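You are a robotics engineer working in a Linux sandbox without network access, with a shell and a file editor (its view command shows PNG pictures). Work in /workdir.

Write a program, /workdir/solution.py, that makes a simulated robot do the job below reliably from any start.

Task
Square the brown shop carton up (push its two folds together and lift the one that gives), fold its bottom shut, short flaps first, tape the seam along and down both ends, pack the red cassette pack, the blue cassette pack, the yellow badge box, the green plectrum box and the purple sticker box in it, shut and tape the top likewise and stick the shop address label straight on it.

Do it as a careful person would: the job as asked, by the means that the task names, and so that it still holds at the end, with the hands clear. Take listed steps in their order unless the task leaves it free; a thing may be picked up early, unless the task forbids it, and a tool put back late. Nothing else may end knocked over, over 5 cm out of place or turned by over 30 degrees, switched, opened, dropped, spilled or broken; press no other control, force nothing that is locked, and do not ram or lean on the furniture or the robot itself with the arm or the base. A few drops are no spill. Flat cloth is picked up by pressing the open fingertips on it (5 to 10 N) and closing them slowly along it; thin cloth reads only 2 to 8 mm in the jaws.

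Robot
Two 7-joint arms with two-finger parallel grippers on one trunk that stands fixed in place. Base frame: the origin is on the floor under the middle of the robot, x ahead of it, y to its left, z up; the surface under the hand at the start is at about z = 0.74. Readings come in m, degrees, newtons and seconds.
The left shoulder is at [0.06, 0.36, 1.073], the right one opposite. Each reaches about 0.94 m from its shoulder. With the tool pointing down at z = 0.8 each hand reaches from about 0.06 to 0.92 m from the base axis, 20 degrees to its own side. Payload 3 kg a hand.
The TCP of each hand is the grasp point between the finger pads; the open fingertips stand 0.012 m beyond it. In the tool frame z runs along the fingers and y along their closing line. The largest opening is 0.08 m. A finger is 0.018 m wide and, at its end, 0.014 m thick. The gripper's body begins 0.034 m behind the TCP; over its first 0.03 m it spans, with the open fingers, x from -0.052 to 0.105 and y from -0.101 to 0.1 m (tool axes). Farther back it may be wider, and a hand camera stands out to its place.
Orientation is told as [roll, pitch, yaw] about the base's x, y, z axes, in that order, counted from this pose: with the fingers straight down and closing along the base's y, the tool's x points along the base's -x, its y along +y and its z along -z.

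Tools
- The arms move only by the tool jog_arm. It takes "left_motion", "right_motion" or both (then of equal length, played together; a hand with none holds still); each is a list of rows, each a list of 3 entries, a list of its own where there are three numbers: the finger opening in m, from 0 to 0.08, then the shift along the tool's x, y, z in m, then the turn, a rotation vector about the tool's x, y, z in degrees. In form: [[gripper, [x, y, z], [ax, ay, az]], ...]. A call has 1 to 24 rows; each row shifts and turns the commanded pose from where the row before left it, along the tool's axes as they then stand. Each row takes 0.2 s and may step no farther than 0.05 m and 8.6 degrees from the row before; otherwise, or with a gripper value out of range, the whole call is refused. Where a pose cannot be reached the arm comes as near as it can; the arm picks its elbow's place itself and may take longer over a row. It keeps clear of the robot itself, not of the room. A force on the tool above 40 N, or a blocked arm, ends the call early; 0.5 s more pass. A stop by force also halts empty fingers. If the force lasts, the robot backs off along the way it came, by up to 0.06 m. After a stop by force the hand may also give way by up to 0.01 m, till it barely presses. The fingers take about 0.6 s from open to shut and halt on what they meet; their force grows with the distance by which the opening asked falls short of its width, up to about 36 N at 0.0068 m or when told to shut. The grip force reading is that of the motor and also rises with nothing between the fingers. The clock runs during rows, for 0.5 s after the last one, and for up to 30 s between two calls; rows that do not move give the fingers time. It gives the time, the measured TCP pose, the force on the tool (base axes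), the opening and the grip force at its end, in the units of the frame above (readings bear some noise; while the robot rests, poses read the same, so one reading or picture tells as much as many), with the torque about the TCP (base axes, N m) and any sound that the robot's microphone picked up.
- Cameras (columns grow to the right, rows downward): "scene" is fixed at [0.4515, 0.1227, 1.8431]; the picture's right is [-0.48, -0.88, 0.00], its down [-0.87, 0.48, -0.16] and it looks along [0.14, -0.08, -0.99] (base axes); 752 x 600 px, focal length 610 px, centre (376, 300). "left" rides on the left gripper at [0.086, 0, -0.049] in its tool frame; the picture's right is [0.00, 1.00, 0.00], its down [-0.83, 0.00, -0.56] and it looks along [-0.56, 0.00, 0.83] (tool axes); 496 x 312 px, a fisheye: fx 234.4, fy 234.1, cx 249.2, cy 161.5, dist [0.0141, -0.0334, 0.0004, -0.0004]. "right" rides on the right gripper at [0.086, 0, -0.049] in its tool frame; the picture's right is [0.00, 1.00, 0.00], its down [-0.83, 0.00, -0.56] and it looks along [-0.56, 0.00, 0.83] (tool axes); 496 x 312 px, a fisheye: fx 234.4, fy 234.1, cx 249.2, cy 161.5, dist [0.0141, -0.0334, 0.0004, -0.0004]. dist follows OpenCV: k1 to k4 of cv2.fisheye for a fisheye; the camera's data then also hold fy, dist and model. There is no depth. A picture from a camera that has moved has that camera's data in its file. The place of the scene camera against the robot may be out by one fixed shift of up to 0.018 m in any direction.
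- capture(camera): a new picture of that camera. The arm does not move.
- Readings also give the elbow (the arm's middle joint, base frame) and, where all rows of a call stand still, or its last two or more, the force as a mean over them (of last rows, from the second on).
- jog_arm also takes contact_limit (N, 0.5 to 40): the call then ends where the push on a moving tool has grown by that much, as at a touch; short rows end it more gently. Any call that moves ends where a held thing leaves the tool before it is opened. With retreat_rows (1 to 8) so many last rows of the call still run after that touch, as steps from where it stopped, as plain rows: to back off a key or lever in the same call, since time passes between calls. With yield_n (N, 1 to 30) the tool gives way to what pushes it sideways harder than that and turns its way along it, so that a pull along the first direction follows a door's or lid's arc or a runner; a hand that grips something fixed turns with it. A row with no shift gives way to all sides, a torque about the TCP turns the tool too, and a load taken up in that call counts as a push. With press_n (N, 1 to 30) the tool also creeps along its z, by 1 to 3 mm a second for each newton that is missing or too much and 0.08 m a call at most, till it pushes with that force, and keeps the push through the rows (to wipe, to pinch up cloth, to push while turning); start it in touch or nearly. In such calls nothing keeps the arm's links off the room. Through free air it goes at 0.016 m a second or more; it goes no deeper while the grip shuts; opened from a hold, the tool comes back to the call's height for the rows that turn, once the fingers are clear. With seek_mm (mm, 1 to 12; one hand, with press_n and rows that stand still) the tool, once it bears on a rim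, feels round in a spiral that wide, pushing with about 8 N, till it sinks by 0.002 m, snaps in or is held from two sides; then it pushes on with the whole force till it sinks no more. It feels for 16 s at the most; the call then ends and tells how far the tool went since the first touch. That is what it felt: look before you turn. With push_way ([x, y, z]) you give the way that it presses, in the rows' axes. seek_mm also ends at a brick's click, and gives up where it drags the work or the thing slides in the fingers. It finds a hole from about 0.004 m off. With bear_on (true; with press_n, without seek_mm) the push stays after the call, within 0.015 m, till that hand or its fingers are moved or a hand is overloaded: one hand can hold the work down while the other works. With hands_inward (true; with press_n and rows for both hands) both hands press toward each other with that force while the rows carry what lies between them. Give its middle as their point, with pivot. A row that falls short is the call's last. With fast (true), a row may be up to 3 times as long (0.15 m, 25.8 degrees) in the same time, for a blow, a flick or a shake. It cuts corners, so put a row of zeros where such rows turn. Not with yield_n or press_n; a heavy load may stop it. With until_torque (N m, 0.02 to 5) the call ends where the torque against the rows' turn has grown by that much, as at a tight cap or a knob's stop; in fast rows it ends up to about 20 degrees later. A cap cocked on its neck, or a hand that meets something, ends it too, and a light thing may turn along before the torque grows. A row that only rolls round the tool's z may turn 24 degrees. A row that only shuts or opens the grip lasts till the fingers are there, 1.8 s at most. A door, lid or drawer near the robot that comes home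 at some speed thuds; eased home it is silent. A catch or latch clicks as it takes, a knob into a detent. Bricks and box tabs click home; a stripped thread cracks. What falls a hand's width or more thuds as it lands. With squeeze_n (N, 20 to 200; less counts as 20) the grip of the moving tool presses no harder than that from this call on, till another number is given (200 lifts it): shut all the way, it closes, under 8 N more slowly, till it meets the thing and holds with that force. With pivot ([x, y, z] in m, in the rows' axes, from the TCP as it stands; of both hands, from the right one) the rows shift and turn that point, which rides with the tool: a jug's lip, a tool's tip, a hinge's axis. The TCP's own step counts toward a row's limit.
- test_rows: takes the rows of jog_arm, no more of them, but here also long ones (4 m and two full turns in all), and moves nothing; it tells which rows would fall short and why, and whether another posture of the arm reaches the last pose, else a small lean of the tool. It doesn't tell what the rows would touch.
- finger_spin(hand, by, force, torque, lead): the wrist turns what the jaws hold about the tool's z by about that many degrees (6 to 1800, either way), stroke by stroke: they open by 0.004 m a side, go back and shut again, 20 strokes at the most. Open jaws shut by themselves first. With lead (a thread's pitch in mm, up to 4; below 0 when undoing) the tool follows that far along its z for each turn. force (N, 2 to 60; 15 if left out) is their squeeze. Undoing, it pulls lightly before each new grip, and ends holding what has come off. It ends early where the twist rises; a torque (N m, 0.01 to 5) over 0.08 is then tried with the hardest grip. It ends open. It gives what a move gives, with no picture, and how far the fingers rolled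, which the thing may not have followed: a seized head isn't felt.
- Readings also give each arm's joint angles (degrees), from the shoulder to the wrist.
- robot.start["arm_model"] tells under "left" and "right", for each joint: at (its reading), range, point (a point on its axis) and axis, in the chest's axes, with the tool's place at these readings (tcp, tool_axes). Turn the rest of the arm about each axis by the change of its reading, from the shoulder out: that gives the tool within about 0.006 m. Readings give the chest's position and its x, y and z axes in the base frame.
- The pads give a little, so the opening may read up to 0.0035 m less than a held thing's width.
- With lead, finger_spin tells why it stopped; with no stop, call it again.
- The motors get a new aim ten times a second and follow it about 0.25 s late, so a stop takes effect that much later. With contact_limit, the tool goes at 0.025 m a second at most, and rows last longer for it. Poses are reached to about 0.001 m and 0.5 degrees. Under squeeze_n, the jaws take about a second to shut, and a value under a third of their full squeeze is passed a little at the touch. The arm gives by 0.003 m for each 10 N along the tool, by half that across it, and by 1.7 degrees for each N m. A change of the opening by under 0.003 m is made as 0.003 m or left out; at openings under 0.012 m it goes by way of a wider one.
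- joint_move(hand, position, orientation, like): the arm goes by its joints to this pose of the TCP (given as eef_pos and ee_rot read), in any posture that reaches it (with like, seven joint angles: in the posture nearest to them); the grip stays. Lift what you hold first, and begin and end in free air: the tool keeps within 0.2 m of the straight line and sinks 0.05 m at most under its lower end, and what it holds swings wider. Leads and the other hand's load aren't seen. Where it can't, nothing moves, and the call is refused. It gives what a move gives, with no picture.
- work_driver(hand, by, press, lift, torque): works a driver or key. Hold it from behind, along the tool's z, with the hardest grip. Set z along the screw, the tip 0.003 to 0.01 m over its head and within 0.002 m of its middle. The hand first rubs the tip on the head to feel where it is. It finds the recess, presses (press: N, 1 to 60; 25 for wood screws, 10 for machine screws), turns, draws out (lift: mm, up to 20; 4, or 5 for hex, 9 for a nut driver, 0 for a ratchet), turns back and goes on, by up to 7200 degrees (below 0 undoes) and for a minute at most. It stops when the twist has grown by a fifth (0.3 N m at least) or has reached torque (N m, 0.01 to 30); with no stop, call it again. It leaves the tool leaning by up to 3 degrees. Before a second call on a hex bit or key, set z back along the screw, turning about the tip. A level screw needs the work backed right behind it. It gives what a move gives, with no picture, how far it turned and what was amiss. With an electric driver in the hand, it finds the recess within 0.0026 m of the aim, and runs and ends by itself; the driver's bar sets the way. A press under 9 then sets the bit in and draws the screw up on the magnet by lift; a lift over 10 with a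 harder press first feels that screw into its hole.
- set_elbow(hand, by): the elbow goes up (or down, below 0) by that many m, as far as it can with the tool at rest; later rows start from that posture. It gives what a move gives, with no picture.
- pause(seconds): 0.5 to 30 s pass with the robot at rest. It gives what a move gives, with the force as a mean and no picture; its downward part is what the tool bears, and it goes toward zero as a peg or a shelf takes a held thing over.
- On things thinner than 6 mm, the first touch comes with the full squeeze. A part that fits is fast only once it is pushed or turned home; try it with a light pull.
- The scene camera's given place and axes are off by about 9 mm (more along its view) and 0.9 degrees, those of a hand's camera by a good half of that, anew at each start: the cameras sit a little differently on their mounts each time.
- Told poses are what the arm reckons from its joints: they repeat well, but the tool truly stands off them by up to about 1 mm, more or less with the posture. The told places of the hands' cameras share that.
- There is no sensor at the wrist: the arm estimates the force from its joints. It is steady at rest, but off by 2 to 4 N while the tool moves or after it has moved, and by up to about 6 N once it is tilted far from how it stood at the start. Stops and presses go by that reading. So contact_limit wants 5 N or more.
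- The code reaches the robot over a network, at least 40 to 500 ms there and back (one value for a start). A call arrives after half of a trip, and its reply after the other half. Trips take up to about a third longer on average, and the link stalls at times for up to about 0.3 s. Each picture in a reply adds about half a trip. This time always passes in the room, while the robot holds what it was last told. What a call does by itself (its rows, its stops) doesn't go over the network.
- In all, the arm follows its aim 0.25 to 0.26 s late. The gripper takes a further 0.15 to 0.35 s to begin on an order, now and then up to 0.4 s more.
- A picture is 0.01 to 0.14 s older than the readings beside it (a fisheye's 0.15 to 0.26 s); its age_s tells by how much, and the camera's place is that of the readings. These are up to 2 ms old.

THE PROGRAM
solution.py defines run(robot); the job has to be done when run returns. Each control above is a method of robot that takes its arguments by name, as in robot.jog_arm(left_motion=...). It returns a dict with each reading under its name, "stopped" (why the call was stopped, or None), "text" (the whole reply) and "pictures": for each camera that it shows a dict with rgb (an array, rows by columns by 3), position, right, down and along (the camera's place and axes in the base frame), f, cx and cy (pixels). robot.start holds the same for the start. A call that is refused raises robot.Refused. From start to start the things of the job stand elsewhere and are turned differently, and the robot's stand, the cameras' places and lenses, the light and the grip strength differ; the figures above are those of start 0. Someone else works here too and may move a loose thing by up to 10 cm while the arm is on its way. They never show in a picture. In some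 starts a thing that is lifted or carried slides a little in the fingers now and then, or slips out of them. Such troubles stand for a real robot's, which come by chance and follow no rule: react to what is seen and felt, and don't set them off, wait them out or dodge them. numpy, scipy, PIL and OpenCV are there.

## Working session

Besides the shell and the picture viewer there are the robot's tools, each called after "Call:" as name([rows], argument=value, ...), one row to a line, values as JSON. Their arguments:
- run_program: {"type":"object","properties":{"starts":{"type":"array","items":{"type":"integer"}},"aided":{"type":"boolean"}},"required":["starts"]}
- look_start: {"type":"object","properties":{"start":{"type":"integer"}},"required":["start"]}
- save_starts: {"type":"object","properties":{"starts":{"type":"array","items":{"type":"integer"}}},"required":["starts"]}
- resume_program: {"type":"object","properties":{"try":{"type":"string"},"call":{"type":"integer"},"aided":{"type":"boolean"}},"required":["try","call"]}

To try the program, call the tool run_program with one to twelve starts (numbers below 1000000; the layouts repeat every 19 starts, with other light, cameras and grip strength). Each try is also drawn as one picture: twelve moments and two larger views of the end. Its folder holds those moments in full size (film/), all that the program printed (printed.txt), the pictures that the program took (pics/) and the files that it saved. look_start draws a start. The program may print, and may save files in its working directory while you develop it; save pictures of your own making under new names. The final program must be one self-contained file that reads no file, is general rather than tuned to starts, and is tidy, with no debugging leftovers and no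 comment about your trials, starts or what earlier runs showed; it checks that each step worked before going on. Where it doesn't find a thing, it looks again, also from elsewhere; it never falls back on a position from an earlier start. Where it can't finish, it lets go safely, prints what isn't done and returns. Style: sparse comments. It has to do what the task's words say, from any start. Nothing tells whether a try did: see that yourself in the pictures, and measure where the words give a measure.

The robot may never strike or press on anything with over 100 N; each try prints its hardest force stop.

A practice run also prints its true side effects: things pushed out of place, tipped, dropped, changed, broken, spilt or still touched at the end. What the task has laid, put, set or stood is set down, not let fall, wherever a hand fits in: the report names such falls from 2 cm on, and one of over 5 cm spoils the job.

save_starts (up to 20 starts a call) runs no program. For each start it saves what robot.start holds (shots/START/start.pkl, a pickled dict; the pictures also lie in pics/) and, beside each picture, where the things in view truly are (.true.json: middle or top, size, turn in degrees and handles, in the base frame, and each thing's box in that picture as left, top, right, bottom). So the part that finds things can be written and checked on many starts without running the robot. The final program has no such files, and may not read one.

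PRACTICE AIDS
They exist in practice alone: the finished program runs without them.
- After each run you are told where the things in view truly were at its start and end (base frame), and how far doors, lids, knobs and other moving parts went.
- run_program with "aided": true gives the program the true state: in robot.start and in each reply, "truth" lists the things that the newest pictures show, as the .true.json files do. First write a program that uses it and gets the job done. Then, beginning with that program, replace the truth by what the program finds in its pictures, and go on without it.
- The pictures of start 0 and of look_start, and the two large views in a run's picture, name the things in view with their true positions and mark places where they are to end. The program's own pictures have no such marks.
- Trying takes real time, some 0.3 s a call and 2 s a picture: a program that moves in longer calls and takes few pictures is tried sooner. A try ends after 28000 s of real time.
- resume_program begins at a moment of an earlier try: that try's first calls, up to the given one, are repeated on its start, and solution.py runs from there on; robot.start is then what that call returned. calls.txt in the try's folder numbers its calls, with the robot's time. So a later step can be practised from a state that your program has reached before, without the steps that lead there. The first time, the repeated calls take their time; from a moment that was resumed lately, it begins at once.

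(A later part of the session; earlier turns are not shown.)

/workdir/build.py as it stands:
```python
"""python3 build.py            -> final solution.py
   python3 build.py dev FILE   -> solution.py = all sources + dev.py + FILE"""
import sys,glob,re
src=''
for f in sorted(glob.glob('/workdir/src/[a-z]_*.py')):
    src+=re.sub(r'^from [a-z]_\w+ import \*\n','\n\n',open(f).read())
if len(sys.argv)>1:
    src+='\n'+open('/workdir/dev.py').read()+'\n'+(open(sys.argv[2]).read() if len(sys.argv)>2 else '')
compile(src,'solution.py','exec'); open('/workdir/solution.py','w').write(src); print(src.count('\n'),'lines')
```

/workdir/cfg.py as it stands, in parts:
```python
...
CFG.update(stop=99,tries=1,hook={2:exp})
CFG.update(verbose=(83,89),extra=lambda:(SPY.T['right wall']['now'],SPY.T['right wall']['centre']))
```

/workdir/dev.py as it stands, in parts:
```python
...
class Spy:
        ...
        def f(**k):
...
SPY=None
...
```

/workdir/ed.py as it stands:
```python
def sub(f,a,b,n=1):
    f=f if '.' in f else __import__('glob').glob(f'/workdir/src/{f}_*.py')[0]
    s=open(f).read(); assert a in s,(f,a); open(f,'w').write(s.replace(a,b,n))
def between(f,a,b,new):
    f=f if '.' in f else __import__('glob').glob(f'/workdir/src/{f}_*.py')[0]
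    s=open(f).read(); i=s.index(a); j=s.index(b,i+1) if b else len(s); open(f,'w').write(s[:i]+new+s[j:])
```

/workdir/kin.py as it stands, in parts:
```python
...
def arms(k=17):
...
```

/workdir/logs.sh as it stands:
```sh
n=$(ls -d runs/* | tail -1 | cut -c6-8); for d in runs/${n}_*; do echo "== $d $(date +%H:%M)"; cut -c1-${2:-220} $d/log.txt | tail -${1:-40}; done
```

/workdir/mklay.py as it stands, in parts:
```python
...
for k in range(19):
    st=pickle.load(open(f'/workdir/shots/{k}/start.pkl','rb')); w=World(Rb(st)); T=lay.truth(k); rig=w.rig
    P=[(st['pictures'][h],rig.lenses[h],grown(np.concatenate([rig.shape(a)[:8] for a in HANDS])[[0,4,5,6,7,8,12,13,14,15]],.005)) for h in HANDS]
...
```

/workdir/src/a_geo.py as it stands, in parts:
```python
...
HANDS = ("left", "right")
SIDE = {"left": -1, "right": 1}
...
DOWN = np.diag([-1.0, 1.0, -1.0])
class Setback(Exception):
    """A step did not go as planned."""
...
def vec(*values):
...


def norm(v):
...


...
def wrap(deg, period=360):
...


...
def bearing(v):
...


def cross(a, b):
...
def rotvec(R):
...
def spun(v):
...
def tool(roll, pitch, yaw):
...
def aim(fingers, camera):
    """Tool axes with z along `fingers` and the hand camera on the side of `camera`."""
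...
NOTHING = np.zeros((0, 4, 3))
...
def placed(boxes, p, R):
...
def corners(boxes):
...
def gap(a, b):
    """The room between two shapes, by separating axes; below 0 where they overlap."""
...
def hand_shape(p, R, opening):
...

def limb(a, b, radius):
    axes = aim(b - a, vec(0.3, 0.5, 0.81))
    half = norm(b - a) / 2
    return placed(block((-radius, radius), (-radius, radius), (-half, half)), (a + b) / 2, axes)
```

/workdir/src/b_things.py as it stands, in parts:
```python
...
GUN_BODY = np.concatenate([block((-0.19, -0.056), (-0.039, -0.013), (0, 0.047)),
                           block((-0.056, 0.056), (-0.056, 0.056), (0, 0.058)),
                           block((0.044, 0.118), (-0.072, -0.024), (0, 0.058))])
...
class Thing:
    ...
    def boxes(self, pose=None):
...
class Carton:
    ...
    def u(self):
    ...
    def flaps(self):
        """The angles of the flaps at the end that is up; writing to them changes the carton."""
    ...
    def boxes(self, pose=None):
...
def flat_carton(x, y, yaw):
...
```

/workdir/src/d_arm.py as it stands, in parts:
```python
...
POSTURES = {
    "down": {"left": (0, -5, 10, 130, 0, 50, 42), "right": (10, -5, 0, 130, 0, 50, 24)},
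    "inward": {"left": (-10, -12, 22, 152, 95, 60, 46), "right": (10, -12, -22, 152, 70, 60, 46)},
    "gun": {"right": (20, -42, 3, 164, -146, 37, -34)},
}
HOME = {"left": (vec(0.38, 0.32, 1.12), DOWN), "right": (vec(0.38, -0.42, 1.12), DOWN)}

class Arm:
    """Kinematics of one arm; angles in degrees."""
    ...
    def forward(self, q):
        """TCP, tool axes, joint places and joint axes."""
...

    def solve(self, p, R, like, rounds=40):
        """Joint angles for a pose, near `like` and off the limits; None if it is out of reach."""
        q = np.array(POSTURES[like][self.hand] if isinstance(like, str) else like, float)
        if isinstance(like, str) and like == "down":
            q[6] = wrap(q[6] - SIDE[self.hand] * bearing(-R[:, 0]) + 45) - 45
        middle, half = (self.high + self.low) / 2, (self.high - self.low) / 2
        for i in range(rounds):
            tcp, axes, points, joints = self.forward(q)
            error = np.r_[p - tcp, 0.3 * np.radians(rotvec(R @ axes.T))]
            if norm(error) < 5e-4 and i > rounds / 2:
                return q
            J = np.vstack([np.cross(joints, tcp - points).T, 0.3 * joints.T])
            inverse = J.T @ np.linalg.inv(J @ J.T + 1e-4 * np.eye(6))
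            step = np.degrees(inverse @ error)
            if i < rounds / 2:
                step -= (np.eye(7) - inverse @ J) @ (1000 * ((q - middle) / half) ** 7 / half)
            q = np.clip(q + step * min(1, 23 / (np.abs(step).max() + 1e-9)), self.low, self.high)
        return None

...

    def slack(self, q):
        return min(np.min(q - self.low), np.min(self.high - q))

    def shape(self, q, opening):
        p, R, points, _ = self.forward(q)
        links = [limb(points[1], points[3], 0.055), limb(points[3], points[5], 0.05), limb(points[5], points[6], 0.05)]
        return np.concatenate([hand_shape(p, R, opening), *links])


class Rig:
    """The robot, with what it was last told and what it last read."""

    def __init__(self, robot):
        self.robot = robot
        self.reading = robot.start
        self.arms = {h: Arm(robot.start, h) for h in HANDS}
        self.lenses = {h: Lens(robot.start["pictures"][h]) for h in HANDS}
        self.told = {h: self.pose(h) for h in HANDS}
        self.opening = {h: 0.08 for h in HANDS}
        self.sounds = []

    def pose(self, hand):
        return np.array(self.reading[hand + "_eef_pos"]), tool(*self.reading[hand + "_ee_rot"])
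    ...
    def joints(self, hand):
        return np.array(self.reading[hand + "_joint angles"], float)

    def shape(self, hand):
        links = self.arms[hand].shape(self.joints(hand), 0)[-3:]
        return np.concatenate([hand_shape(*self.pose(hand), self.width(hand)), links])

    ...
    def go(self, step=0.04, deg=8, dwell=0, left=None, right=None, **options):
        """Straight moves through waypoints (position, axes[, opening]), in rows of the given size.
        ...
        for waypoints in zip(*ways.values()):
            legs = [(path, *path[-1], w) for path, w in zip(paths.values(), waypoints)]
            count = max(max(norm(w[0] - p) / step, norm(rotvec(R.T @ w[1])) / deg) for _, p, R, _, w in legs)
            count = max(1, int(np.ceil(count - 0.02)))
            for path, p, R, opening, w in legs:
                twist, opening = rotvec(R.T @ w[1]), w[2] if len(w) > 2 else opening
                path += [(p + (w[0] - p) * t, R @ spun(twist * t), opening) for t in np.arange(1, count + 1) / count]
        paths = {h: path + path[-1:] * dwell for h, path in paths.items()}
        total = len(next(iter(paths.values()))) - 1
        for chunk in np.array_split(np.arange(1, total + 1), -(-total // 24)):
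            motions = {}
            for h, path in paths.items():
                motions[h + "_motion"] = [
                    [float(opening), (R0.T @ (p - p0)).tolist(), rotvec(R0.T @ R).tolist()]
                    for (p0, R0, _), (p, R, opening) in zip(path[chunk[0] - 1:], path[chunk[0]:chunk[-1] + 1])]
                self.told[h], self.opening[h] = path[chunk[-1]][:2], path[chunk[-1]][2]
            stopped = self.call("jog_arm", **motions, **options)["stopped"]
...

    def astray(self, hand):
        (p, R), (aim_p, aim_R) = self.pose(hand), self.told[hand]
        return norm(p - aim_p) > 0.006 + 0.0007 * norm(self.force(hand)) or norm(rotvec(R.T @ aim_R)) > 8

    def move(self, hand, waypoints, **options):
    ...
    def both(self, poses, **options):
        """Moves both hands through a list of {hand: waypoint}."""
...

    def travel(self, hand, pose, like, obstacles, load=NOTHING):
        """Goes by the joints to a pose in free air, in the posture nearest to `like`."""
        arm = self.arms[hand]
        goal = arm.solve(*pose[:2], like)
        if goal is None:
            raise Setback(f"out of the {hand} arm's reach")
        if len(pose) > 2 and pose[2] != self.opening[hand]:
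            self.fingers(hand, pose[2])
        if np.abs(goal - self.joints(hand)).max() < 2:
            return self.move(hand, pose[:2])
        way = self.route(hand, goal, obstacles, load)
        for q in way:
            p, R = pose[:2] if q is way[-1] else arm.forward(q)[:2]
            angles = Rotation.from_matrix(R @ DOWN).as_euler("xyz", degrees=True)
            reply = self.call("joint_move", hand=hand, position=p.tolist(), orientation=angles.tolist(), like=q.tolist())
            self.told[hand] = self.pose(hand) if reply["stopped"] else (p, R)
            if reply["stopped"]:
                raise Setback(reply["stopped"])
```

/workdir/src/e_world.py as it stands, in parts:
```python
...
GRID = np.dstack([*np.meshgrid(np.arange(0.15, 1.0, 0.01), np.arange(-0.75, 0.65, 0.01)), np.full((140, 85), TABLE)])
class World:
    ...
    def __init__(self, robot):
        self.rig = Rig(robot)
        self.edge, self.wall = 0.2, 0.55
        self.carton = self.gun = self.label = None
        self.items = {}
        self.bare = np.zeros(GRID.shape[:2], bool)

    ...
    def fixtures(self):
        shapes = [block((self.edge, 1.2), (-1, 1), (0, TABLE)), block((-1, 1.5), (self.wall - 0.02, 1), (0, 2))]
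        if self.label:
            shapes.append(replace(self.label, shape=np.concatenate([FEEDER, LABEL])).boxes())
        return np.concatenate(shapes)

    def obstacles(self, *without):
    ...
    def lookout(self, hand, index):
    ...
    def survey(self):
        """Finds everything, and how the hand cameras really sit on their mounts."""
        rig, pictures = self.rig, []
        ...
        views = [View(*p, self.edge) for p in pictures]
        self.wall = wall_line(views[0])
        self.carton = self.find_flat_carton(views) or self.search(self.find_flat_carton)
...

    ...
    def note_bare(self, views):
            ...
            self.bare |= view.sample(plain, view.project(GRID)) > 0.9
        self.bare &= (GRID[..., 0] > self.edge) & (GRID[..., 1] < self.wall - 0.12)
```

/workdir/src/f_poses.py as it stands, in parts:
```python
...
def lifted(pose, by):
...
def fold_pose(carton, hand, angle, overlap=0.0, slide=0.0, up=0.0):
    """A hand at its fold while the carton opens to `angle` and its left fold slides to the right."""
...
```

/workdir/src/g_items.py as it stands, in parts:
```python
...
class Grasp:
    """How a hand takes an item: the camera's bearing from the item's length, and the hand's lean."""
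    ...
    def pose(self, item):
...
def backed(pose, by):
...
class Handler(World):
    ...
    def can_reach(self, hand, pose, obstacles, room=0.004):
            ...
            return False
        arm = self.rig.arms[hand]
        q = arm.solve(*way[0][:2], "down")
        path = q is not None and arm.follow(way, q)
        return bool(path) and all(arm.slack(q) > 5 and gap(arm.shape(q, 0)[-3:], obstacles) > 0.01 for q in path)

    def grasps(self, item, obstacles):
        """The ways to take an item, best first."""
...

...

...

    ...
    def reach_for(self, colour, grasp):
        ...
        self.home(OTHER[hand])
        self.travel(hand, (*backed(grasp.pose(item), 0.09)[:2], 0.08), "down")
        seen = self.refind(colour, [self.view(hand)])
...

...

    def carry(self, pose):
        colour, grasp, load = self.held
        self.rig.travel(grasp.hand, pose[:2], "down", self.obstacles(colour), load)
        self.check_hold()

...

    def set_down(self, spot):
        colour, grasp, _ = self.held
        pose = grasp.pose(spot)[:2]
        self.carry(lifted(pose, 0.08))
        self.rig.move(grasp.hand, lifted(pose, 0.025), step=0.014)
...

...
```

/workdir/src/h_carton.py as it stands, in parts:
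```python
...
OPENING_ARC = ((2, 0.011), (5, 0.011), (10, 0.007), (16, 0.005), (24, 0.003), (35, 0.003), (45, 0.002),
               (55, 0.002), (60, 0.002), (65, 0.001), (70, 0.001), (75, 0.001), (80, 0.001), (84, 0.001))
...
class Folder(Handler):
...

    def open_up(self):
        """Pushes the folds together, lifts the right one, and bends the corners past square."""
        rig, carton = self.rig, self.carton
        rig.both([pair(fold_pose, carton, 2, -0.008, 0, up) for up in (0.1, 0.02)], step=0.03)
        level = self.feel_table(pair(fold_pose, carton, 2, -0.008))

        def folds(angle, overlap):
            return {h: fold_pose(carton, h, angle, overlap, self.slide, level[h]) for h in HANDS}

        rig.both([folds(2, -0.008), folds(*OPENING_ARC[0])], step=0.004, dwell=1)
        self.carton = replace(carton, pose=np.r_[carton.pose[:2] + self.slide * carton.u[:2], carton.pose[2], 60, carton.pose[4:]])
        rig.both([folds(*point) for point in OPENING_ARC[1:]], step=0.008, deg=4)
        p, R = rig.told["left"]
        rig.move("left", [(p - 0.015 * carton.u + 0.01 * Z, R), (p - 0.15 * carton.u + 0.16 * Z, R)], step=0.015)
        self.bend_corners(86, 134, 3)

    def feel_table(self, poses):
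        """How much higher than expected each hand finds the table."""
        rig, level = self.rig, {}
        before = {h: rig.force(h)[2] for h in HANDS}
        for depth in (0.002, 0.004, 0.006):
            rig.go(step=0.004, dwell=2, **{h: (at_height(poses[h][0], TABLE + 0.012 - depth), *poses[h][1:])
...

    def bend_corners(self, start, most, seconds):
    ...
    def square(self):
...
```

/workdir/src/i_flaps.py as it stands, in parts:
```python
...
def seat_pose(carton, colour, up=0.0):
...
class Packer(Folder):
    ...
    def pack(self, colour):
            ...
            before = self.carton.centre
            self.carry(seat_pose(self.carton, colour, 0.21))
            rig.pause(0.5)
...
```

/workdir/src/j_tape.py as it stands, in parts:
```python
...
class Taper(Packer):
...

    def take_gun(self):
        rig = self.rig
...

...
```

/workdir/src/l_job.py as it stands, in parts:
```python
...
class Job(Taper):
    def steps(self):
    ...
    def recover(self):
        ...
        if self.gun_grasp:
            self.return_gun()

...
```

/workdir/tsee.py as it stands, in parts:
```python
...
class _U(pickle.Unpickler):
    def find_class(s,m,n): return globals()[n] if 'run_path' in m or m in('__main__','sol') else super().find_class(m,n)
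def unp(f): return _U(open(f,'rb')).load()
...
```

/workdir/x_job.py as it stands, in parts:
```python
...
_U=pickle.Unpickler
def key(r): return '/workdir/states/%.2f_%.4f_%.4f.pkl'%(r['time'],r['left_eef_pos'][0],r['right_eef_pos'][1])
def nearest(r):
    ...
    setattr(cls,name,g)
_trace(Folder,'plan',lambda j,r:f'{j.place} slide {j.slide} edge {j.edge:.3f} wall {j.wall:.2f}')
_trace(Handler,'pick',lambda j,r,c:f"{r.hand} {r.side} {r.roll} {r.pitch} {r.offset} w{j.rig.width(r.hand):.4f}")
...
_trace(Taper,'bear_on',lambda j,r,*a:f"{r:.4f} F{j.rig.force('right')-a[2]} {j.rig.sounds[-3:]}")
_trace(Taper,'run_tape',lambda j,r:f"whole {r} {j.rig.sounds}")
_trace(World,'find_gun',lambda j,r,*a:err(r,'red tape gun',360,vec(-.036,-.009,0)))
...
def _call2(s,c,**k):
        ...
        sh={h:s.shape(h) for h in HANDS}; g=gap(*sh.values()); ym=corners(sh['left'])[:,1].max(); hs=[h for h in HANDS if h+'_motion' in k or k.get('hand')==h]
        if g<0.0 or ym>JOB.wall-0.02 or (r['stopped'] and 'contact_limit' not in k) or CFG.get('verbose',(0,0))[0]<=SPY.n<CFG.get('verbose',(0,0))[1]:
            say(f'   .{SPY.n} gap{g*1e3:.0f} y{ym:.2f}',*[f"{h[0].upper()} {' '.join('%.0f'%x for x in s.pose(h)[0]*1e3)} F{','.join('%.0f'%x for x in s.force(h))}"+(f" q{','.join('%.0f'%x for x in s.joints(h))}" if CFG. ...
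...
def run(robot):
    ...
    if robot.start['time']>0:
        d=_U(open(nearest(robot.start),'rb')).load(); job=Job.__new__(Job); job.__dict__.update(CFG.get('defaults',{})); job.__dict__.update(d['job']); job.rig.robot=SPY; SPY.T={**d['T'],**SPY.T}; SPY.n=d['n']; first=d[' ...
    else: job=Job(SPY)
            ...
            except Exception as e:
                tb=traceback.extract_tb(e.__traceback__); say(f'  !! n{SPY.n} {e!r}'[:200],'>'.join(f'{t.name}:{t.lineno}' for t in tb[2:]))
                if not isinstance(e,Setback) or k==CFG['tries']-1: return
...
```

View /workdir/v/a.png

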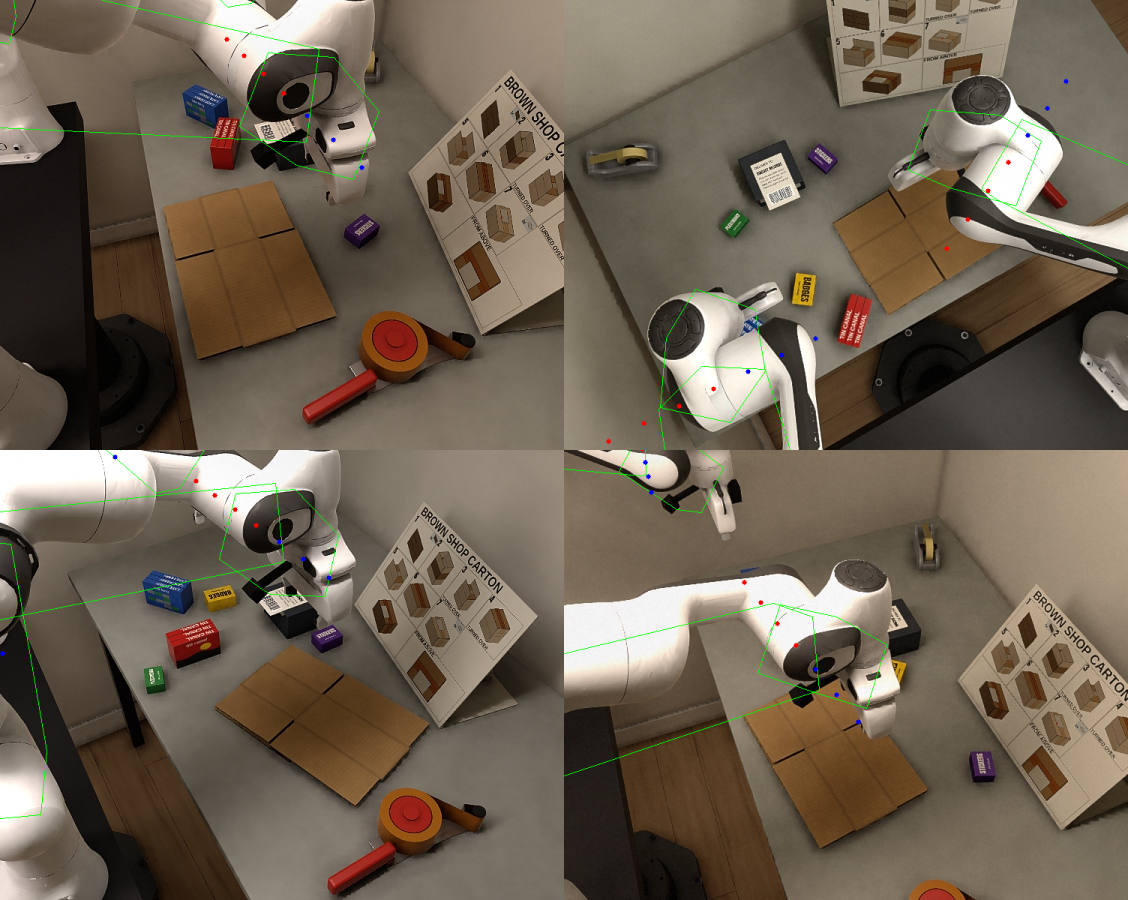

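```bash
cd /workdir; python3 - <<'E'
from ed import *
between('d','    def shape(self, q, opening):','class Rig','''    def links(self, q):
        p, R, points, axes = self.forward(q)
        elbow, wrist, plate = points[3], points[5], points[5] + 0.088 * axes[5]
        return np.concatenate([
            limb(points[1], points[2], 0.055, axes[3]),
            limb(elbow - 0.11 * axes[3], elbow + 0.11 * axes[3], 0.055, axes[4]),
            limb(wrist + 0.38 * axes[4], wrist - 0.045 * axes[4], 0.048, axes[5]),
            limb(plate + 0.2 * axes[4], plate - 0.04 * axes[4], 0.04, axes[5]),
            limb(p - 0.2 * R[:, 2], p - 0.3 * R[:, 2], 0.045, axes[5]),
        ])

    def shape(self, q, opening):
        return np.concatenate([hand_shape(*self.forward(q)[:2], opening), self.links(q)])


''')
sub('a','''def limb(a, b, radius):
    axes = aim(b - a, vec(0.3, 0.5, 0.81))''','''def limb(a, b, radius, across):
    axes = aim(b - a, across)''')
sub('d','self.arms[hand].shape(self.joints(hand), 0)[-3:]','self.arms[hand].links(self.joints(hand))')
sub('g','arm.shape(q, 0)[-3:]','arm.links(q)')
E
python3 - <<'E'
from tsee import *
st=pickle.load(open('/workdir/shots/4/start.pkl','rb')); A={h:Arm(st,h) for h in HANDS}
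def track(a,q,poses,w=np.ones(7),lam=1e-4,push=0):
    q=np.array(q,float); p0,R0=a.forward(q)[:2]
    for p1,R1,*_ in poses:
        tw=rotvec(R0.T@R1)
        for t in np.linspace(0,1,6)[1:]:
            p,R=p0+(p1-p0)*t,R0@spun(tw*t)
            for i in range(3):
                tcp,ax,pts,js=a.forward(q); e=np.r_[p-tcp,.3*np.radians(rotvec(R@ax.T))]; J=np.vstack([np.cross(js,tcp-pts).T,.3*js.T])
                q=q+np.degrees(w*(J.T@np.linalg.solve((J*w)@J.T+lam*np.eye(6),e)))
        p0,R0=p1,R1
    return q
c=flat_carton(.427,.062,-90); arc=[(a,0.002) for a in (10,16,24,35,42.5)],[(a,.001) for a in (55,60,65,70,75,80,84)]
for h,q,want in (('left',[18,23,5,150,-18,8,-50],([21,24,6,148,-17,9,-47],[-18,46,42,145,-16,-10,-61])),('right',[20,21,0,154,-4,5,-64],([29,3,-4,151,-27,37,-41],[36,6,2,138,-38,73,-29]))):
    for seg,wn in zip(arc,want):
        q=track(A[h],q,[fold_pose(c,h,a,o,.143) for a,o in seg]); print(h,q.round(),wn); q=wn
a=A['left']; p,R,_=fold_pose(c,'left',84,0,.143); print(track(a,[-18,46,42,145,-16,-10,-61],[(p-.077*c.u+.1*Z,R)]).round(),[-58,36,70,157,-22,6,-61], corners(a.links(np.array([-58,36,70,157,-22,6,-61.])))[:,1].max())
for seed in ([20,25,0,150,60,20,-100],[20,25,0,150,90,20,-140],[0,25,20,150,60,20,-100],[40,25,-20,150,90,20,-140]):
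    q=a.solve(p,R,seed); print(seed,'end',q.round(),corners(a.links(q))[:,1].max().round(2),end=' ')
    q0=track(a,q,[fold_pose(c,'left',x,0,.143) for x in (75,65,55,45,24,2)]); print('start',q0.round(),corners(a.links(q0))[:,1].max().round(2))
E
```

```text
left [ 21.  24.   6. 147. -17.   9. -47.] [21, 24, 6, 148, -17, 9, -47]
left [-17.  45.  42. 145. -15. -10. -61.] [-18, 46, 42, 145, -16, -10, -61]
right [ 30.   3.  -5. 151. -27.  37. -41.] [29, 3, -4, 151, -27, 37, -41]
right [ 37.   7.   1. 137. -38.  73. -28.] [36, 6, 2, 138, -38, 73, -29]
[-57.  36.  71. 157. -21.   5. -61.] [-58, 36, 70, 157, -22, 6, -61] 0.6200728802821017
[20, 25, 0, 150, 60, 20, -100] end [  17.   30.   23.  134.   96.   14. -149.] 0.44 start [ 48.  24. -14. 149.  38.   9. -92.] 0.43
[20, 25, 0, 150, 90, 20, -140] end [  29.   28.   11.  134.   98.   20. -147.] 0.43 start [ 52.  25. -17. 148.  43.  11. -96.] 0.43
[0, 25, 20, 150, 60, 20, -100] end [  -1.   37.   41.  133.   91.    4. -150.] 0.44 start [ 45.  24. -12. 150.  33.   9. -89.] 0.43
[40, 25, -20, 150, 90, 20, -140] end [  47.   28.   -7.  135.  101.   27. -145.] 0.43 start [  62.   27.  -25.  147.   54.   14. -104.] 0.43
```

```bash
cd /workdir
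python3 - <<'E'
from ed import *
between('d','    def solve(self','    def slack(','''    def toward(self, q, p, R):
        """The shortest joint step toward a pose, how far off it is, and the steps that leave the tool still."""
        tcp, axes, points, joints = self.forward(q)
        error = np.r_[p - tcp, 0.3 * np.radians(rotvec(R @ axes.T))]
        J = np.vstack([np.cross(joints, tcp - points).T, 0.3 * joints.T])
        inverse = J.T @ np.linalg.inv(J @ J.T + 1e-4 * np.eye(6))
        return np.degrees(inverse @ error), norm(error), np.eye(7) - inverse @ J

    def solve(self, p, R, like, change=0):
        """Joint angles for a pose, near `like` and off the limits; None if it is out of reach."""
        q = np.array(POSTURES[like][self.hand] if isinstance(like, str) else like, float) + change
        if isinstance(like, str) and like == "down":
            q[6] = wrap(q[6] - SIDE[self.hand] * bearing(-R[:, 0]) + 45) - 45
        middle, half = (self.high + self.low) / 2, (self.high - self.low) / 2
        for i in range(36):
            step, error, idle = self.toward(q, p, R)
            if error < 5e-4 and i > 16:
                return q
            if i < 16:
                step -= idle @ (1000 * ((q - middle) / half) ** 7 / half)
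            q = np.clip(q + step * min(1, 23 / (np.abs(step).max() + 1e-9)), self.low, self.high)
        return None

    def follow(self, poses, q):
        """The joint angles that straight moves through the poses lead to, as far as they are in reach."""
        path = [q]
        for p, R, *_ in poses:
            p0, R0 = self.forward(q)[:2]
            twist = rotvec(R0.T @ R)
            count = int(max(norm(p - p0) / 0.015, norm(twist) / 5)) + 1
            for t in np.r_[np.arange(1, count + 1) / count, 1]:
                step, error, _ = self.toward(q, p0 + (p - p0) * t, R0 @ spun(twist * t))
                q = q + step * min(1, 23 / (np.abs(step).max() + 1e-9))
            if error > 0.01:
                break
            path.append(q)
        return path

    def posture(self, poses, like, obstacles):
        """The posture for the first pose from which the others are reached best, and how well, up to 1."""
        best = None, -np.inf
        for elbow, wrist in SWIVELS:
            q = self.solve(*poses[0][:2], like, vec(elbow, 0, -elbow, 0, wrist, 0, -wrist))
            if q is None and not elbow and not wrist:
                break
            path = self.follow(poses[1:], q) if q is not None else []
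            if len(path) == len(poses):
                ease = min(1, *(min(self.slack(q) / 12, gap(self.links(q), obstacles) / 0.04) for q in path))
                if ease > best[1] + 0.05:
                    best = q, ease
            if best[1] > 0.95:
                break
        return best

''')
sub('d','HOME = {','SWIVELS = sorted(itertools.product((0, 25, -25, 50, -50), (0, 60, -60)), key=norm)\nHOME = {')
sub('d','''        self.sounds = []
''','''        self.sounds = []
        self.wall = 0.55
''')
sub('d','''        total = len(next''','''        if "left" in paths:
            self.mind_wall(paths["left"])
        total = len(next''')
sub('d','''    def astray(self''','''    def mind_wall(self, poses):
        arm = self.arms["left"]
        reaches = [corners(arm.links(q))[:, 1].max() for q in arm.follow(poses[::2], self.joints("left"))]
        if max(reaches) > max(self.wall - 0.005, reaches[0] + 0.005):
            raise Setback("the left arm would touch the wall")

    def astray(self''')
between('d','    def travel(self','        if len(pose) > 2','''    def travel(self, hand, pose, like, obstacles, load=NOTHING, then=()):
        """Goes by the joints to a pose in free air, in a posture near `like` that suits the poses to follow."""
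        arm = self.arms[hand]
        goal, ease = arm.posture([pose, *then], like, obstacles)
        if ease < 0:
            raise Setback(f"out of the {hand} arm's reach")
''')
sub('e','self.edge, self.wall = 0.2, 0.55','self.edge = 0.2')
sub('e','(self.wall - 0.02, 1)','(self.rig.wall, 1)')
sub('e','self.wall = wall_line','rig.wall = wall_line')
sub('e','self.wall - 0.12','self.rig.wall - 0.12')
between('g','        arm = self.rig.arms[hand]\n        q = arm.solve','    def grasps','''        return self.rig.arms[hand].posture(way, "down", obstacles)[1] > 0.4

''')
sub('g','''self.travel(hand, (*backed(grasp.pose(item), 0.09)[:2], 0.08), "down")''','''self.travel(hand, (*backed(grasp.pose(item), 0.09)[:2], 0.08), "down", then=[grasp.pose(item)])''')
sub('g','''    def carry(self, pose):''','''    def carry(self, pose, then):''')
sub('g','self.obstacles(colour), load)','self.obstacles(colour), load, [then])')
sub('g','self.carry(lifted(pose, 0.08))','self.carry(lifted(pose, 0.08), pose)')
sub('i','self.carry(seat_pose(self.carton, colour, 0.21))','self.carry(seat_pose(self.carton, colour, 0.21), seat_pose(self.carton, colour))')
between('h','    def open_up(self','    def feel_table','''    def open_up(self):
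        """Pushes the folds together, lifts the right one, and bends the corners past square."""
        rig, carton, level = self.rig, self.carton, {h: 0.0 for h in HANDS}

        def folds(angle, overlap, up=0.0):
            return {h: fold_pose(carton, h, angle, overlap, self.slide, level[h] + up) for h in HANDS}

        p, R, _ = folds(84, 0)["left"]
        away = [(p - 0.015 * carton.u + 0.01 * Z, R), (p - 0.14 * carton.u + 0.16 * Z, R)]
        for h, last in (("left", away), ("right", [folds(134, 0)["right"]])):
            self.travel(h, folds(2, -0.008, 0.1)[h], "down", then=[folds(a, 0)[h] for a in (2, 24, 45, 65, 84)] + last)
        rig.both([folds(2, -0.008, 0.02)], step=0.02)
        level = self.feel_table(folds(2, -0.008))
        rig.both([folds(2, -0.008), folds(*OPENING_ARC[0])], step=0.004, dwell=1)
        self.carton = replace(carton, pose=carton.pose + np.r_[self.slide * carton.u[:2], 0, 58, np.zeros(8)])
        rig.both([folds(*point) for point in OPENING_ARC[1:]], step=0.008, deg=4)
        rig.move("right", folds(87, 0, -0.004)["right"], step=0.003)
        rig.move("left", away, step=0.015)
        self.bend_corners(87, 134, 3)

''')
sub('x_job.py','JOB.wall-0.02','s.wall-0.015')
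sub('x_job.py','{j.wall:.2f}','{j.rig.wall:.2f}')
sub('x_job.py',"job.rig.robot=SPY; SPY.T","job.rig.wall=getattr(job.rig,'wall',0) or job.wall; job.rig.robot=SPY; SPY.T")
E
sed -i 's/verbose=(83,89)/verbose=(86,93)/' cfg.py; python3 build.py dev x_job.py
```

```text
2109 lines
```

Call:
resume_program(try="084_start4", call=80, aided=true)

```text
start 4: the program ran to its end; ended at 129 s after 3 calls; force stops 0; side effects: none; picture: runs/087_start4/film.png
truly, at the start (base frame, m): brown shop carton middle [0.47, -0.081, 0.742], turned -88.0 degrees; red cassette pack middle [0.516, 0.155, 0.775], turned -113.0 degrees; brown shop carton inside top [0.428, -0.083, 0.823], turned -88.0 degrees; blue cassette pack middle [0.498, 0.314, 0.775], turned 127.0 degrees; yellow badge box middle [0.755, -0.036, 0.757], turned -106.0 degrees; green plectrum box middle [0.762, 0.224, 0.753], turned 164.0 degrees; purple sticker box middle [0.728, -0.178, 0.755], turned -155.0 degrees; shop address label middle [0.645, 0.118, 0.815], turned -90.0 degrees; brown shop carton back top flap middle [0.563, -0.239, 0.751], turned to 0.0 degrees (shut 90.0, open 0.0); brown shop carton right top flap middle [0.56, -0.269, 0.745], turned to -0.0 degrees (shut 90.0, open 0.0); brown shop carton back wall middle [0.474, -0.241, 0.751], turned to 178.0 degrees (shut 90.0, open 0.0); label feeder middle [0.671, 0.118, 0.777], turned -90.0 degrees; brown shop carton right wall middle [0.475, -0.272, 0.745], turned to 2.0 degrees (shut 90.0, open 0.0); brown shop carton front top flap middle [0.559, -0.079, 0.742], turned to 0.0 degrees (shut 90.0, open 0.0); brown shop carton left top flap middle [0.554, -0.049, 0.748], turned to 0.0 degrees (shut 90.0, open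 0.0); red tape gun middle [0.636, -0.452, 0.769], turned 12.0 degrees
truly, at the end (base frame, m): brown shop carton middle [0.427, 0.061, 0.742], turned -90.0 degrees; red cassette pack middle [0.648, 0.29, 0.775], turned -180.0 degrees; brown shop carton inside top [0.385, 0.061, 0.823], turned -90.0 degrees; blue cassette pack middle [0.498, 0.314, 0.775], turned 127.0 degrees; yellow badge box middle [0.755, -0.036, 0.757], turned -106.0 degrees; green plectrum box middle [0.769, 0.31, 0.753], turned 179.0 degrees; purple sticker box middle [0.728, -0.178, 0.755], turned -155.0 degrees; shop address label middle [0.645, 0.118, 0.815], turned -90.0 degrees; brown shop carton left wall middle [0.427, 0.091, 0.748], turned to 2.0 degrees (shut 90.0, open 0.0); brown shop carton left top flap middle [0.512, 0.09, 0.748], turned to 0.0 degrees (shut 90.0, open 0.0); brown shop carton left bottom flap middle [0.342, 0.091, 0.748], turned to 0.0 degrees (shut 90.0, open 0.0); brown shop carton front top flap middle [0.516, 0.06, 0.742], turned to 0.0 degrees (shut 90.0, open 0.0); brown shop carton front bottom flap middle [0.338, 0.061, 0.742], turned to 0.0 degrees (shut 90.0, open 0.0); brown shop carton back wall middle [0.426, -0.099, 0.751], turned to 178.0 degrees (shut 90.0, open 0.0); label feeder middle [0.671, 0.118, 0.777], turned -90.0 degrees; brown shop carton right wall middle [0.426, -0.129, 0.745], turned to 2.0 degrees (shut 90.0, open 0.0)
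truly, parts that move: brown shop carton back top flap turns from 90 (shut) to 0 (open) degrees: 0 at the start, 0 to 0 on the way, 0 at the end; brown shop carton right top flap turns from 90 (shut) to 0 (open) degrees: -0 at the start, -0 to -0 on the way, -0 at the end; brown shop carton back wall turns from 90 (shut) to 0 (open) degrees: 178 at the start, 178 to 178 on the way, 178 at the end; brown shop carton right wall turns from 90 (shut) to 0 (open) degrees: 2 at the start, 2 to 2 on the way, 2 at the end; brown shop carton front top flap turns from 90 (shut) to 0 (open) degrees: 0 at the start, 0 to 0 on the way, 0 at the end; brown shop carton left top flap turns from 90 (shut) to 0 (open) degrees: 0 at the start, 0 to 0 on the way, 0 at the end; brown shop carton left wall turns from 90 (shut) to 0 (open) degrees: 2 at the start, 2 to 2 on the way, 2 at the end; brown shop carton left bottom flap turns from 90 (shut) to 0 (open) degrees: 0 at the start, 0 to 0 on the way, 0 at the end
```

```bash
cd /workdir; ./logs.sh 400
```

```text
== runs/087_start4 03:15
[2] square the carton up n80 t123 cpu0
  !! n83 Setback("out of the right arm's reach") open_up:1549>travel:931>travel:882
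```

```bash
cd /workdir; cat > dry.py <<'E'
"""kinematic dry run: python3 dry.py [layouts] [-v]"""
import sys,traceback,copy; sys.path.insert(0,'/workdir')
import os; os.environ['OMP_NUM_THREADS']=os.environ['OPENBLAS_NUM_THREADS']='1'
from tsee import *
import g_items,i_flaps,j_tape
class Fake:
    class Refused(Exception): pass
    def __init__(s,st):
        s.start=st; s.A={h:Arm(st,h) for h in HANDS}; s.q={h:np.array(st[h+'_joint angles'],float) for h in HANDS}; s.w={h:.08 for h in HANDS}; s.n=0; s.notes={}
        s.cmd={h:s.A[h].forward(s.q[h])[:2] for h in HANDS}; s.r=s.reply()
    def reply(s):
        r=dict(text='',stopped=None); s.n+=1
        for h in HANDS:
            p,R=s.A[h].forward(s.q[h])[:2]
            r.update({h+'_eef_pos':p,h+'_ee_rot':Rotation.from_matrix(R@DOWN).as_euler('xyz',degrees=True),h+'_force':np.zeros(3),h+'_width':s.w[h],h+'_joint angles':s.q[h].copy()})
        return r
    def note(s,what,v,lim):
        if v<lim:
            fr=[f.name for f in traceback.extract_stack() if '/src/' in f.filename and f.name not in('call','go','move','both','shift','fingers','<lambda>')]
            k=what+'@'+'>'.join(fr[-2:] if fr[-1]!='travel' else [x for x in fr if x!='travel'][-1:]+['T']); s.notes[k]=min(v,s.notes.get(k,9e9))
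    def check(s,hs):
        j=s.job; sh={h:s.A[h].shape(s.q[h],max(s.w[h],0)) for h in HANDS}
        s.note('arms',gap(*sh.values())*1e3,5); s.note('wall',(j.rig.wall-corners(sh['left'])[:,1].max())*1e3,15)
        for h in hs:
            s.note('slack'+h[0]+str(np.argmin(np.minimum(s.q[h]-s.A[h].low,s.A[h].high-s.q[h]))+1),s.A[h].slack(s.q[h]),3)
            s.note('feeder',gap(sh[h],j.fixtures()[2:3])*1e3,2)
            if j.gun and not any(f.name in('take_gun','return_gun') for f in traceback.extract_stack()) and not j.gun_grasp: s.note('gun',gap(sh[h],replace(j.gun,shape=GUN_BODY).boxes())*1e3,2)
            if not any(f.name in('pick','set_down','pack') for f in traceback.extract_stack()):
                for c,t in j.items.items(): s.note(c,gap(sh[h],t.boxes())*1e3,2)
        if j.gun_grasp and any(f.name=='run_tape' for f in traceback.extract_stack()):
            g=placed(j.gun_load,*s.A['right'].forward(s.q['right'])[:2]); s.note('gunleft',gap(g,sh['left'])*1e3,0); s.note('gunthings',gap(g,j.obstacles('gun','carton'))*1e3,3)
    def jog_arm(s,**k):
        hs=[h for h in HANDS if h+'_motion' in k]; n=len(k[hs[0]+'_motion'])
        for i in range(n):
            for h in hs:
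                w,d,t=k[h+'_motion'][i]; p,R=s.cmd[h]
                if norm(d)>.05 or norm(t)>8.6 or not 0<=w<=.08: raise s.Refused(str((w,d,t)))
                s.cmd[h]=p+R@d,R@spun(t); s.w[h]=w; s.q[h]=s.A[h].follow([s.cmd[h]],s.q[h])[-1]
            if i%4==3 or i==n-1: s.check(hs)
        return s.reply()
    def joint_move(s,hand,position,orientation,like):
        s.cmd[hand]=np.array(position),tool(*orientation); q0=s.q[hand]; q1=s.A[hand].follow([s.cmd[hand]],np.array(like))[-1]
        for t in (.33,.66,1): s.q[hand]=q0+(q1-q0)*t; s.check([hand])
        return s.reply()
    def pause(s,seconds): return s.reply()
class Dry(Job):
    def survey(s): s.over_flat_carton()
    def view(s,*a): return None
    def over_flat_carton(s):
        s.rig.picture=lambda *a:None
        for index in (0,1): s.rig.go(**{h:s.lookout(h,index) for h in HANDS})
        Job.over_flat_carton(s)
    def fit_carton(s,views,guesses,slack):
        s.carton=replace(guesses[0],pose=guesses[0].pose.copy())
        if s.carton.pose[3]>20: s.carton.pose[3]=90
    def refind(s,c,v=()): return s.items[c]
    def update_items(s,v): pass
    def find_gun(s,v): return s.gun
    def find_label(s,v): return s.label
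    def check_hold(s): pass
    def check_gun(s): pass
    def holds(s,*a): return True
    def bear_on(s,*a): return 0
    def see_flaps(s,e,*a,**k):
        s.carton.flaps[:]=e
        return Job.see_flaps(s,e,*a,**k)
if os.path.exists('/workdir/dry_extra.py'): exec(open('/workdir/dry_extra.py').read())
g_items.drift=i_flaps.drift=j_tape.drift=lambda *a:0
def one(k):
    L=copy.deepcopy(unp('/workdir/layouts2.pkl')[k]); st=pickle.load(open(f'/workdir/shots/{k}/start.pkl','rb')); f=Fake(st); j=Dry(f); f.job=j; j.rig.reading=f.r; j.rig.told=dict(f.cmd)
    j.rig.wall=L.pop('wall'); j.__dict__.update(L); j.rig.heard=lambda x:x=='rip'; t0=time.time(); o=''
    j.bare=L.get('bare',(GRID[...,0]>j.edge)&(GRID[...,1]<j.rig.wall-.12)&(GRID[...,0]<.8))
    for i,(name,step) in enumerate(j.steps()):
        if i>int(os.environ.get('STOP',99)): break
        try: step()
        except Exception as e:
            o=f' !! [{i}] {e!r} '+'>'.join(f'{t.name}:{t.lineno}' for t in traceback.extract_tb(e.__traceback__)[1:]); break
    return f"{k} {j.place} s{j.slide} n{f.n} {time.time()-t0:.0f}s{o} "+' '.join(f'{a}={b:.0f}' for a,b in f.notes.items())
if __name__=='__main__':
    from multiprocessing import Pool
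    ks=[int(a) for a in sys.argv[1:]] or range(19)
    for r in Pool(min(len(ks),os.cpu_count())).imap(one,ks): print(r[:int(os.environ.get('W',420))],flush=True)
E
nproc; python3 - <<'E'
from tsee import *
O=unp('/workdir/layouts2.pkl')
for k,L in O.items():
    e=min(corners(t.boxes())[:,0].min() for t in L['items'].values())
    if e<L['edge']: print(k,L['edge'],e); L['edge']=e-.015
pickle.dump(O,open('/workdir/layouts2.pkl','wb'))
E
python3 dry.py 4 0 17 10
```

```text
2
9 0.42 0.34268749714850266
12 0.32 0.29123227973429733
4 [  0.455  -0.08  -90.   ] s0.143 n64 4s !! [2] Setback("out of the right arm's reach") square:185>open_up:148>travel:36>travel:253 
0 [  0.455   0.    -90.   ] s0.143 n87 3s !! [2] Setback("out of the right arm's reach") square:185>open_up:148>travel:36>travel:253 
17 [  0.485  -0.08  -90.   ] s0.143 n21 3s !! [2] Setback("out of the right arm's reach") square:185>open_up:148>travel:36>travel:253 
10 [  0.44  -0.08 -90.  ] s0.143 n54 60s !! [1] Setback('the fingers do not get around the purple sticker box') <lambda>:9>drag:105>clear_room:87>park:163>pick:105 
```

```bash
cd /workdir; python3 - <<'E'
from dry import *
st=pickle.load(open('/workdir/shots/4/start.pkl','rb')); a=Arm(st,'right'); c=flat_carton(.425,.063,-90)
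P=[fold_pose(c,'right',2,0,.143,.1)]+[fold_pose(c,'right',x,0,.143) for x in (2,24,45,65,84,134)]
for e,w in SWIVELS[:7]:
    q=a.solve(*P[0][:2],'down',vec(e,0,-e,0,w,0,-w)); path=a.follow(P[1:],q); print(e,w,q.round(),len(path),[round(a.slack(x)) for x in path],path[-1].round())
L=unp('/workdir/layouts2.pkl')[10]; t=L['items']['purple']; print(t.pose)
for side in (0,180):
    g=Grasp('right',side,0,0,.29).pose(t); way=[backed(g,b) for b in (.09,.03,0)]; q=a.solve(*way[0][:2],'down'); print(q, q is not None and [x.round() for x in a.follow(way[1:],q)])
E
```

```text
0 0 [ 16.   1.   6. 158.  -0.  21. -68.] 7 [16, 20, 18, 24, 31, 36, 55] [ 45.  25.   4. 119. -31.  79. -23.]
25 0 [ 42.   1. -20. 158.   1.  21. -69.] 7 [16, 21, 18, 23, 30, 36, 54] [ 74.  27. -27. 120. -20.  74. -31.]
-25 0 [-10.   1.  31. 158.  -1.  21. -67.] 7 [16, 22, 19, 24, 31, 37, 56] [ 21.  28.  29. 118. -40.  85. -16.]
50 0 [ 68.   1. -46. 158.   2.  21. -70.] 7 [16, 23, 19, 23, 29, 34, 53] [100.  39. -54. 121.  -3.  71. -45.]
-50 0 [-37.   2.  58. 158.  -4.  22. -66.] 7 [16, 24, 20, 24, 31, 37, 57] [  7.  34.  45. 117. -47.  90. -11.]
0 60 [  1.   1.  20. 158.  -1.  21. -68.] 7 [16, 21, 18, 24, 31, 36, 56] [ 30.  26.  19. 118. -37.  82. -19.]
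0 -60 [ 30.   1.  -9. 158.   0.  21. -69.] 7 [16, 20, 18, 23, 31, 36, 55] [ 61.  25. -13. 119. -25.  76. -27.]
[   0.663   -0.307 -150.   ]
[  7.193  24.849  -2.89  118.803   2.047  36.394 -27.062] [array([  7.,  25.,  -3., 119.,   2.,  36., -27.]), array([  7.,  32.,  -2., 118.,   3.,  30., -27.]), array([  7.,  36.,  -2., 117.,   3.,  27., -28.])]
[  -4.151   29.502   10.218  111.431   -7.856   39.725 -199.161] [array([  -4.,   30.,   10.,  111.,   -8.,   40., -199.]), array([  -3.,   36.,    9.,  110.,   -9.,   34., -198.]), array([  -3.,   40.,    8.,  109.,  -10.,   31., -198.])]
```

```bash
cd /workdir; python3 - <<'E'
from dry import *
st=pickle.load(open('/workdir/shots/4/start.pkl','rb')); a=Arm(st,'right'); c=flat_carton(.425,.063,-90)
L=unp('/workdir/layouts2.pkl')[4]; j=Dry(Fake(st)); j.rig.wall=L.pop('wall'); j.__dict__.update(L); O=j.obstacles()
P=[fold_pose(c,'right',2,0,.143,.1)]+[fold_pose(c,'right',x,0,.143) for x in (2,24,45,65,84,134)]
q=a.solve(*P[0][:2],'down')
for x in a.follow(P[1:],q)[:2]: print([round(gap(l[None],O),3) for l in a.links(x)],[ (i,round(gap(a.links(x),o[None]),3)) for i,o in enumerate(O) if gap(a.links(x),o[None])<.05])
print(a.forward(q)[2:])
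E
```

```text
[0.321, 0.598, -0.062, 0.108, 0.238] [(0, -0.05), (4, 0.008), (5, -0.056), (6, -0.062), (7, -0.049), (8, 0.031), (9, -0.025), (10, -0.033), (11, -0.024), (12, 0.029), (13, -0.006), (14, 0.0), (15, 0.01)]
[0.312, 0.507, -0.113, 0.01, 0.192] [(0, -0.113), (5, 0.006), (6, 0.003), (7, 0.033), (8, 0.013), (9, -0.074), (10, -0.078), (11, -0.009)]
(array([[ 0.06 , -0.36 ,  1.073],
       [ 0.06 , -0.36 ,  1.073],
       [ 0.064, -0.359,  1.389],
       [ 0.141, -0.329,  1.388],
       [ 0.343, -0.249,  1.061],
       [ 0.343, -0.249,  1.061],
       [ 0.425, -0.216,  0.954]]), array([[ 0.   ,  0.   ,  1.   ],
       [-0.275,  0.962,  0.   ],
       [ 0.014,  0.004,  1.   ],
       [-0.367,  0.93 ,  0.001],
       [ 0.34 ,  0.135, -0.931],
       [-0.37 ,  0.929,  0.   ],
       [-0.   , -0.   , -1.   ]]))
```

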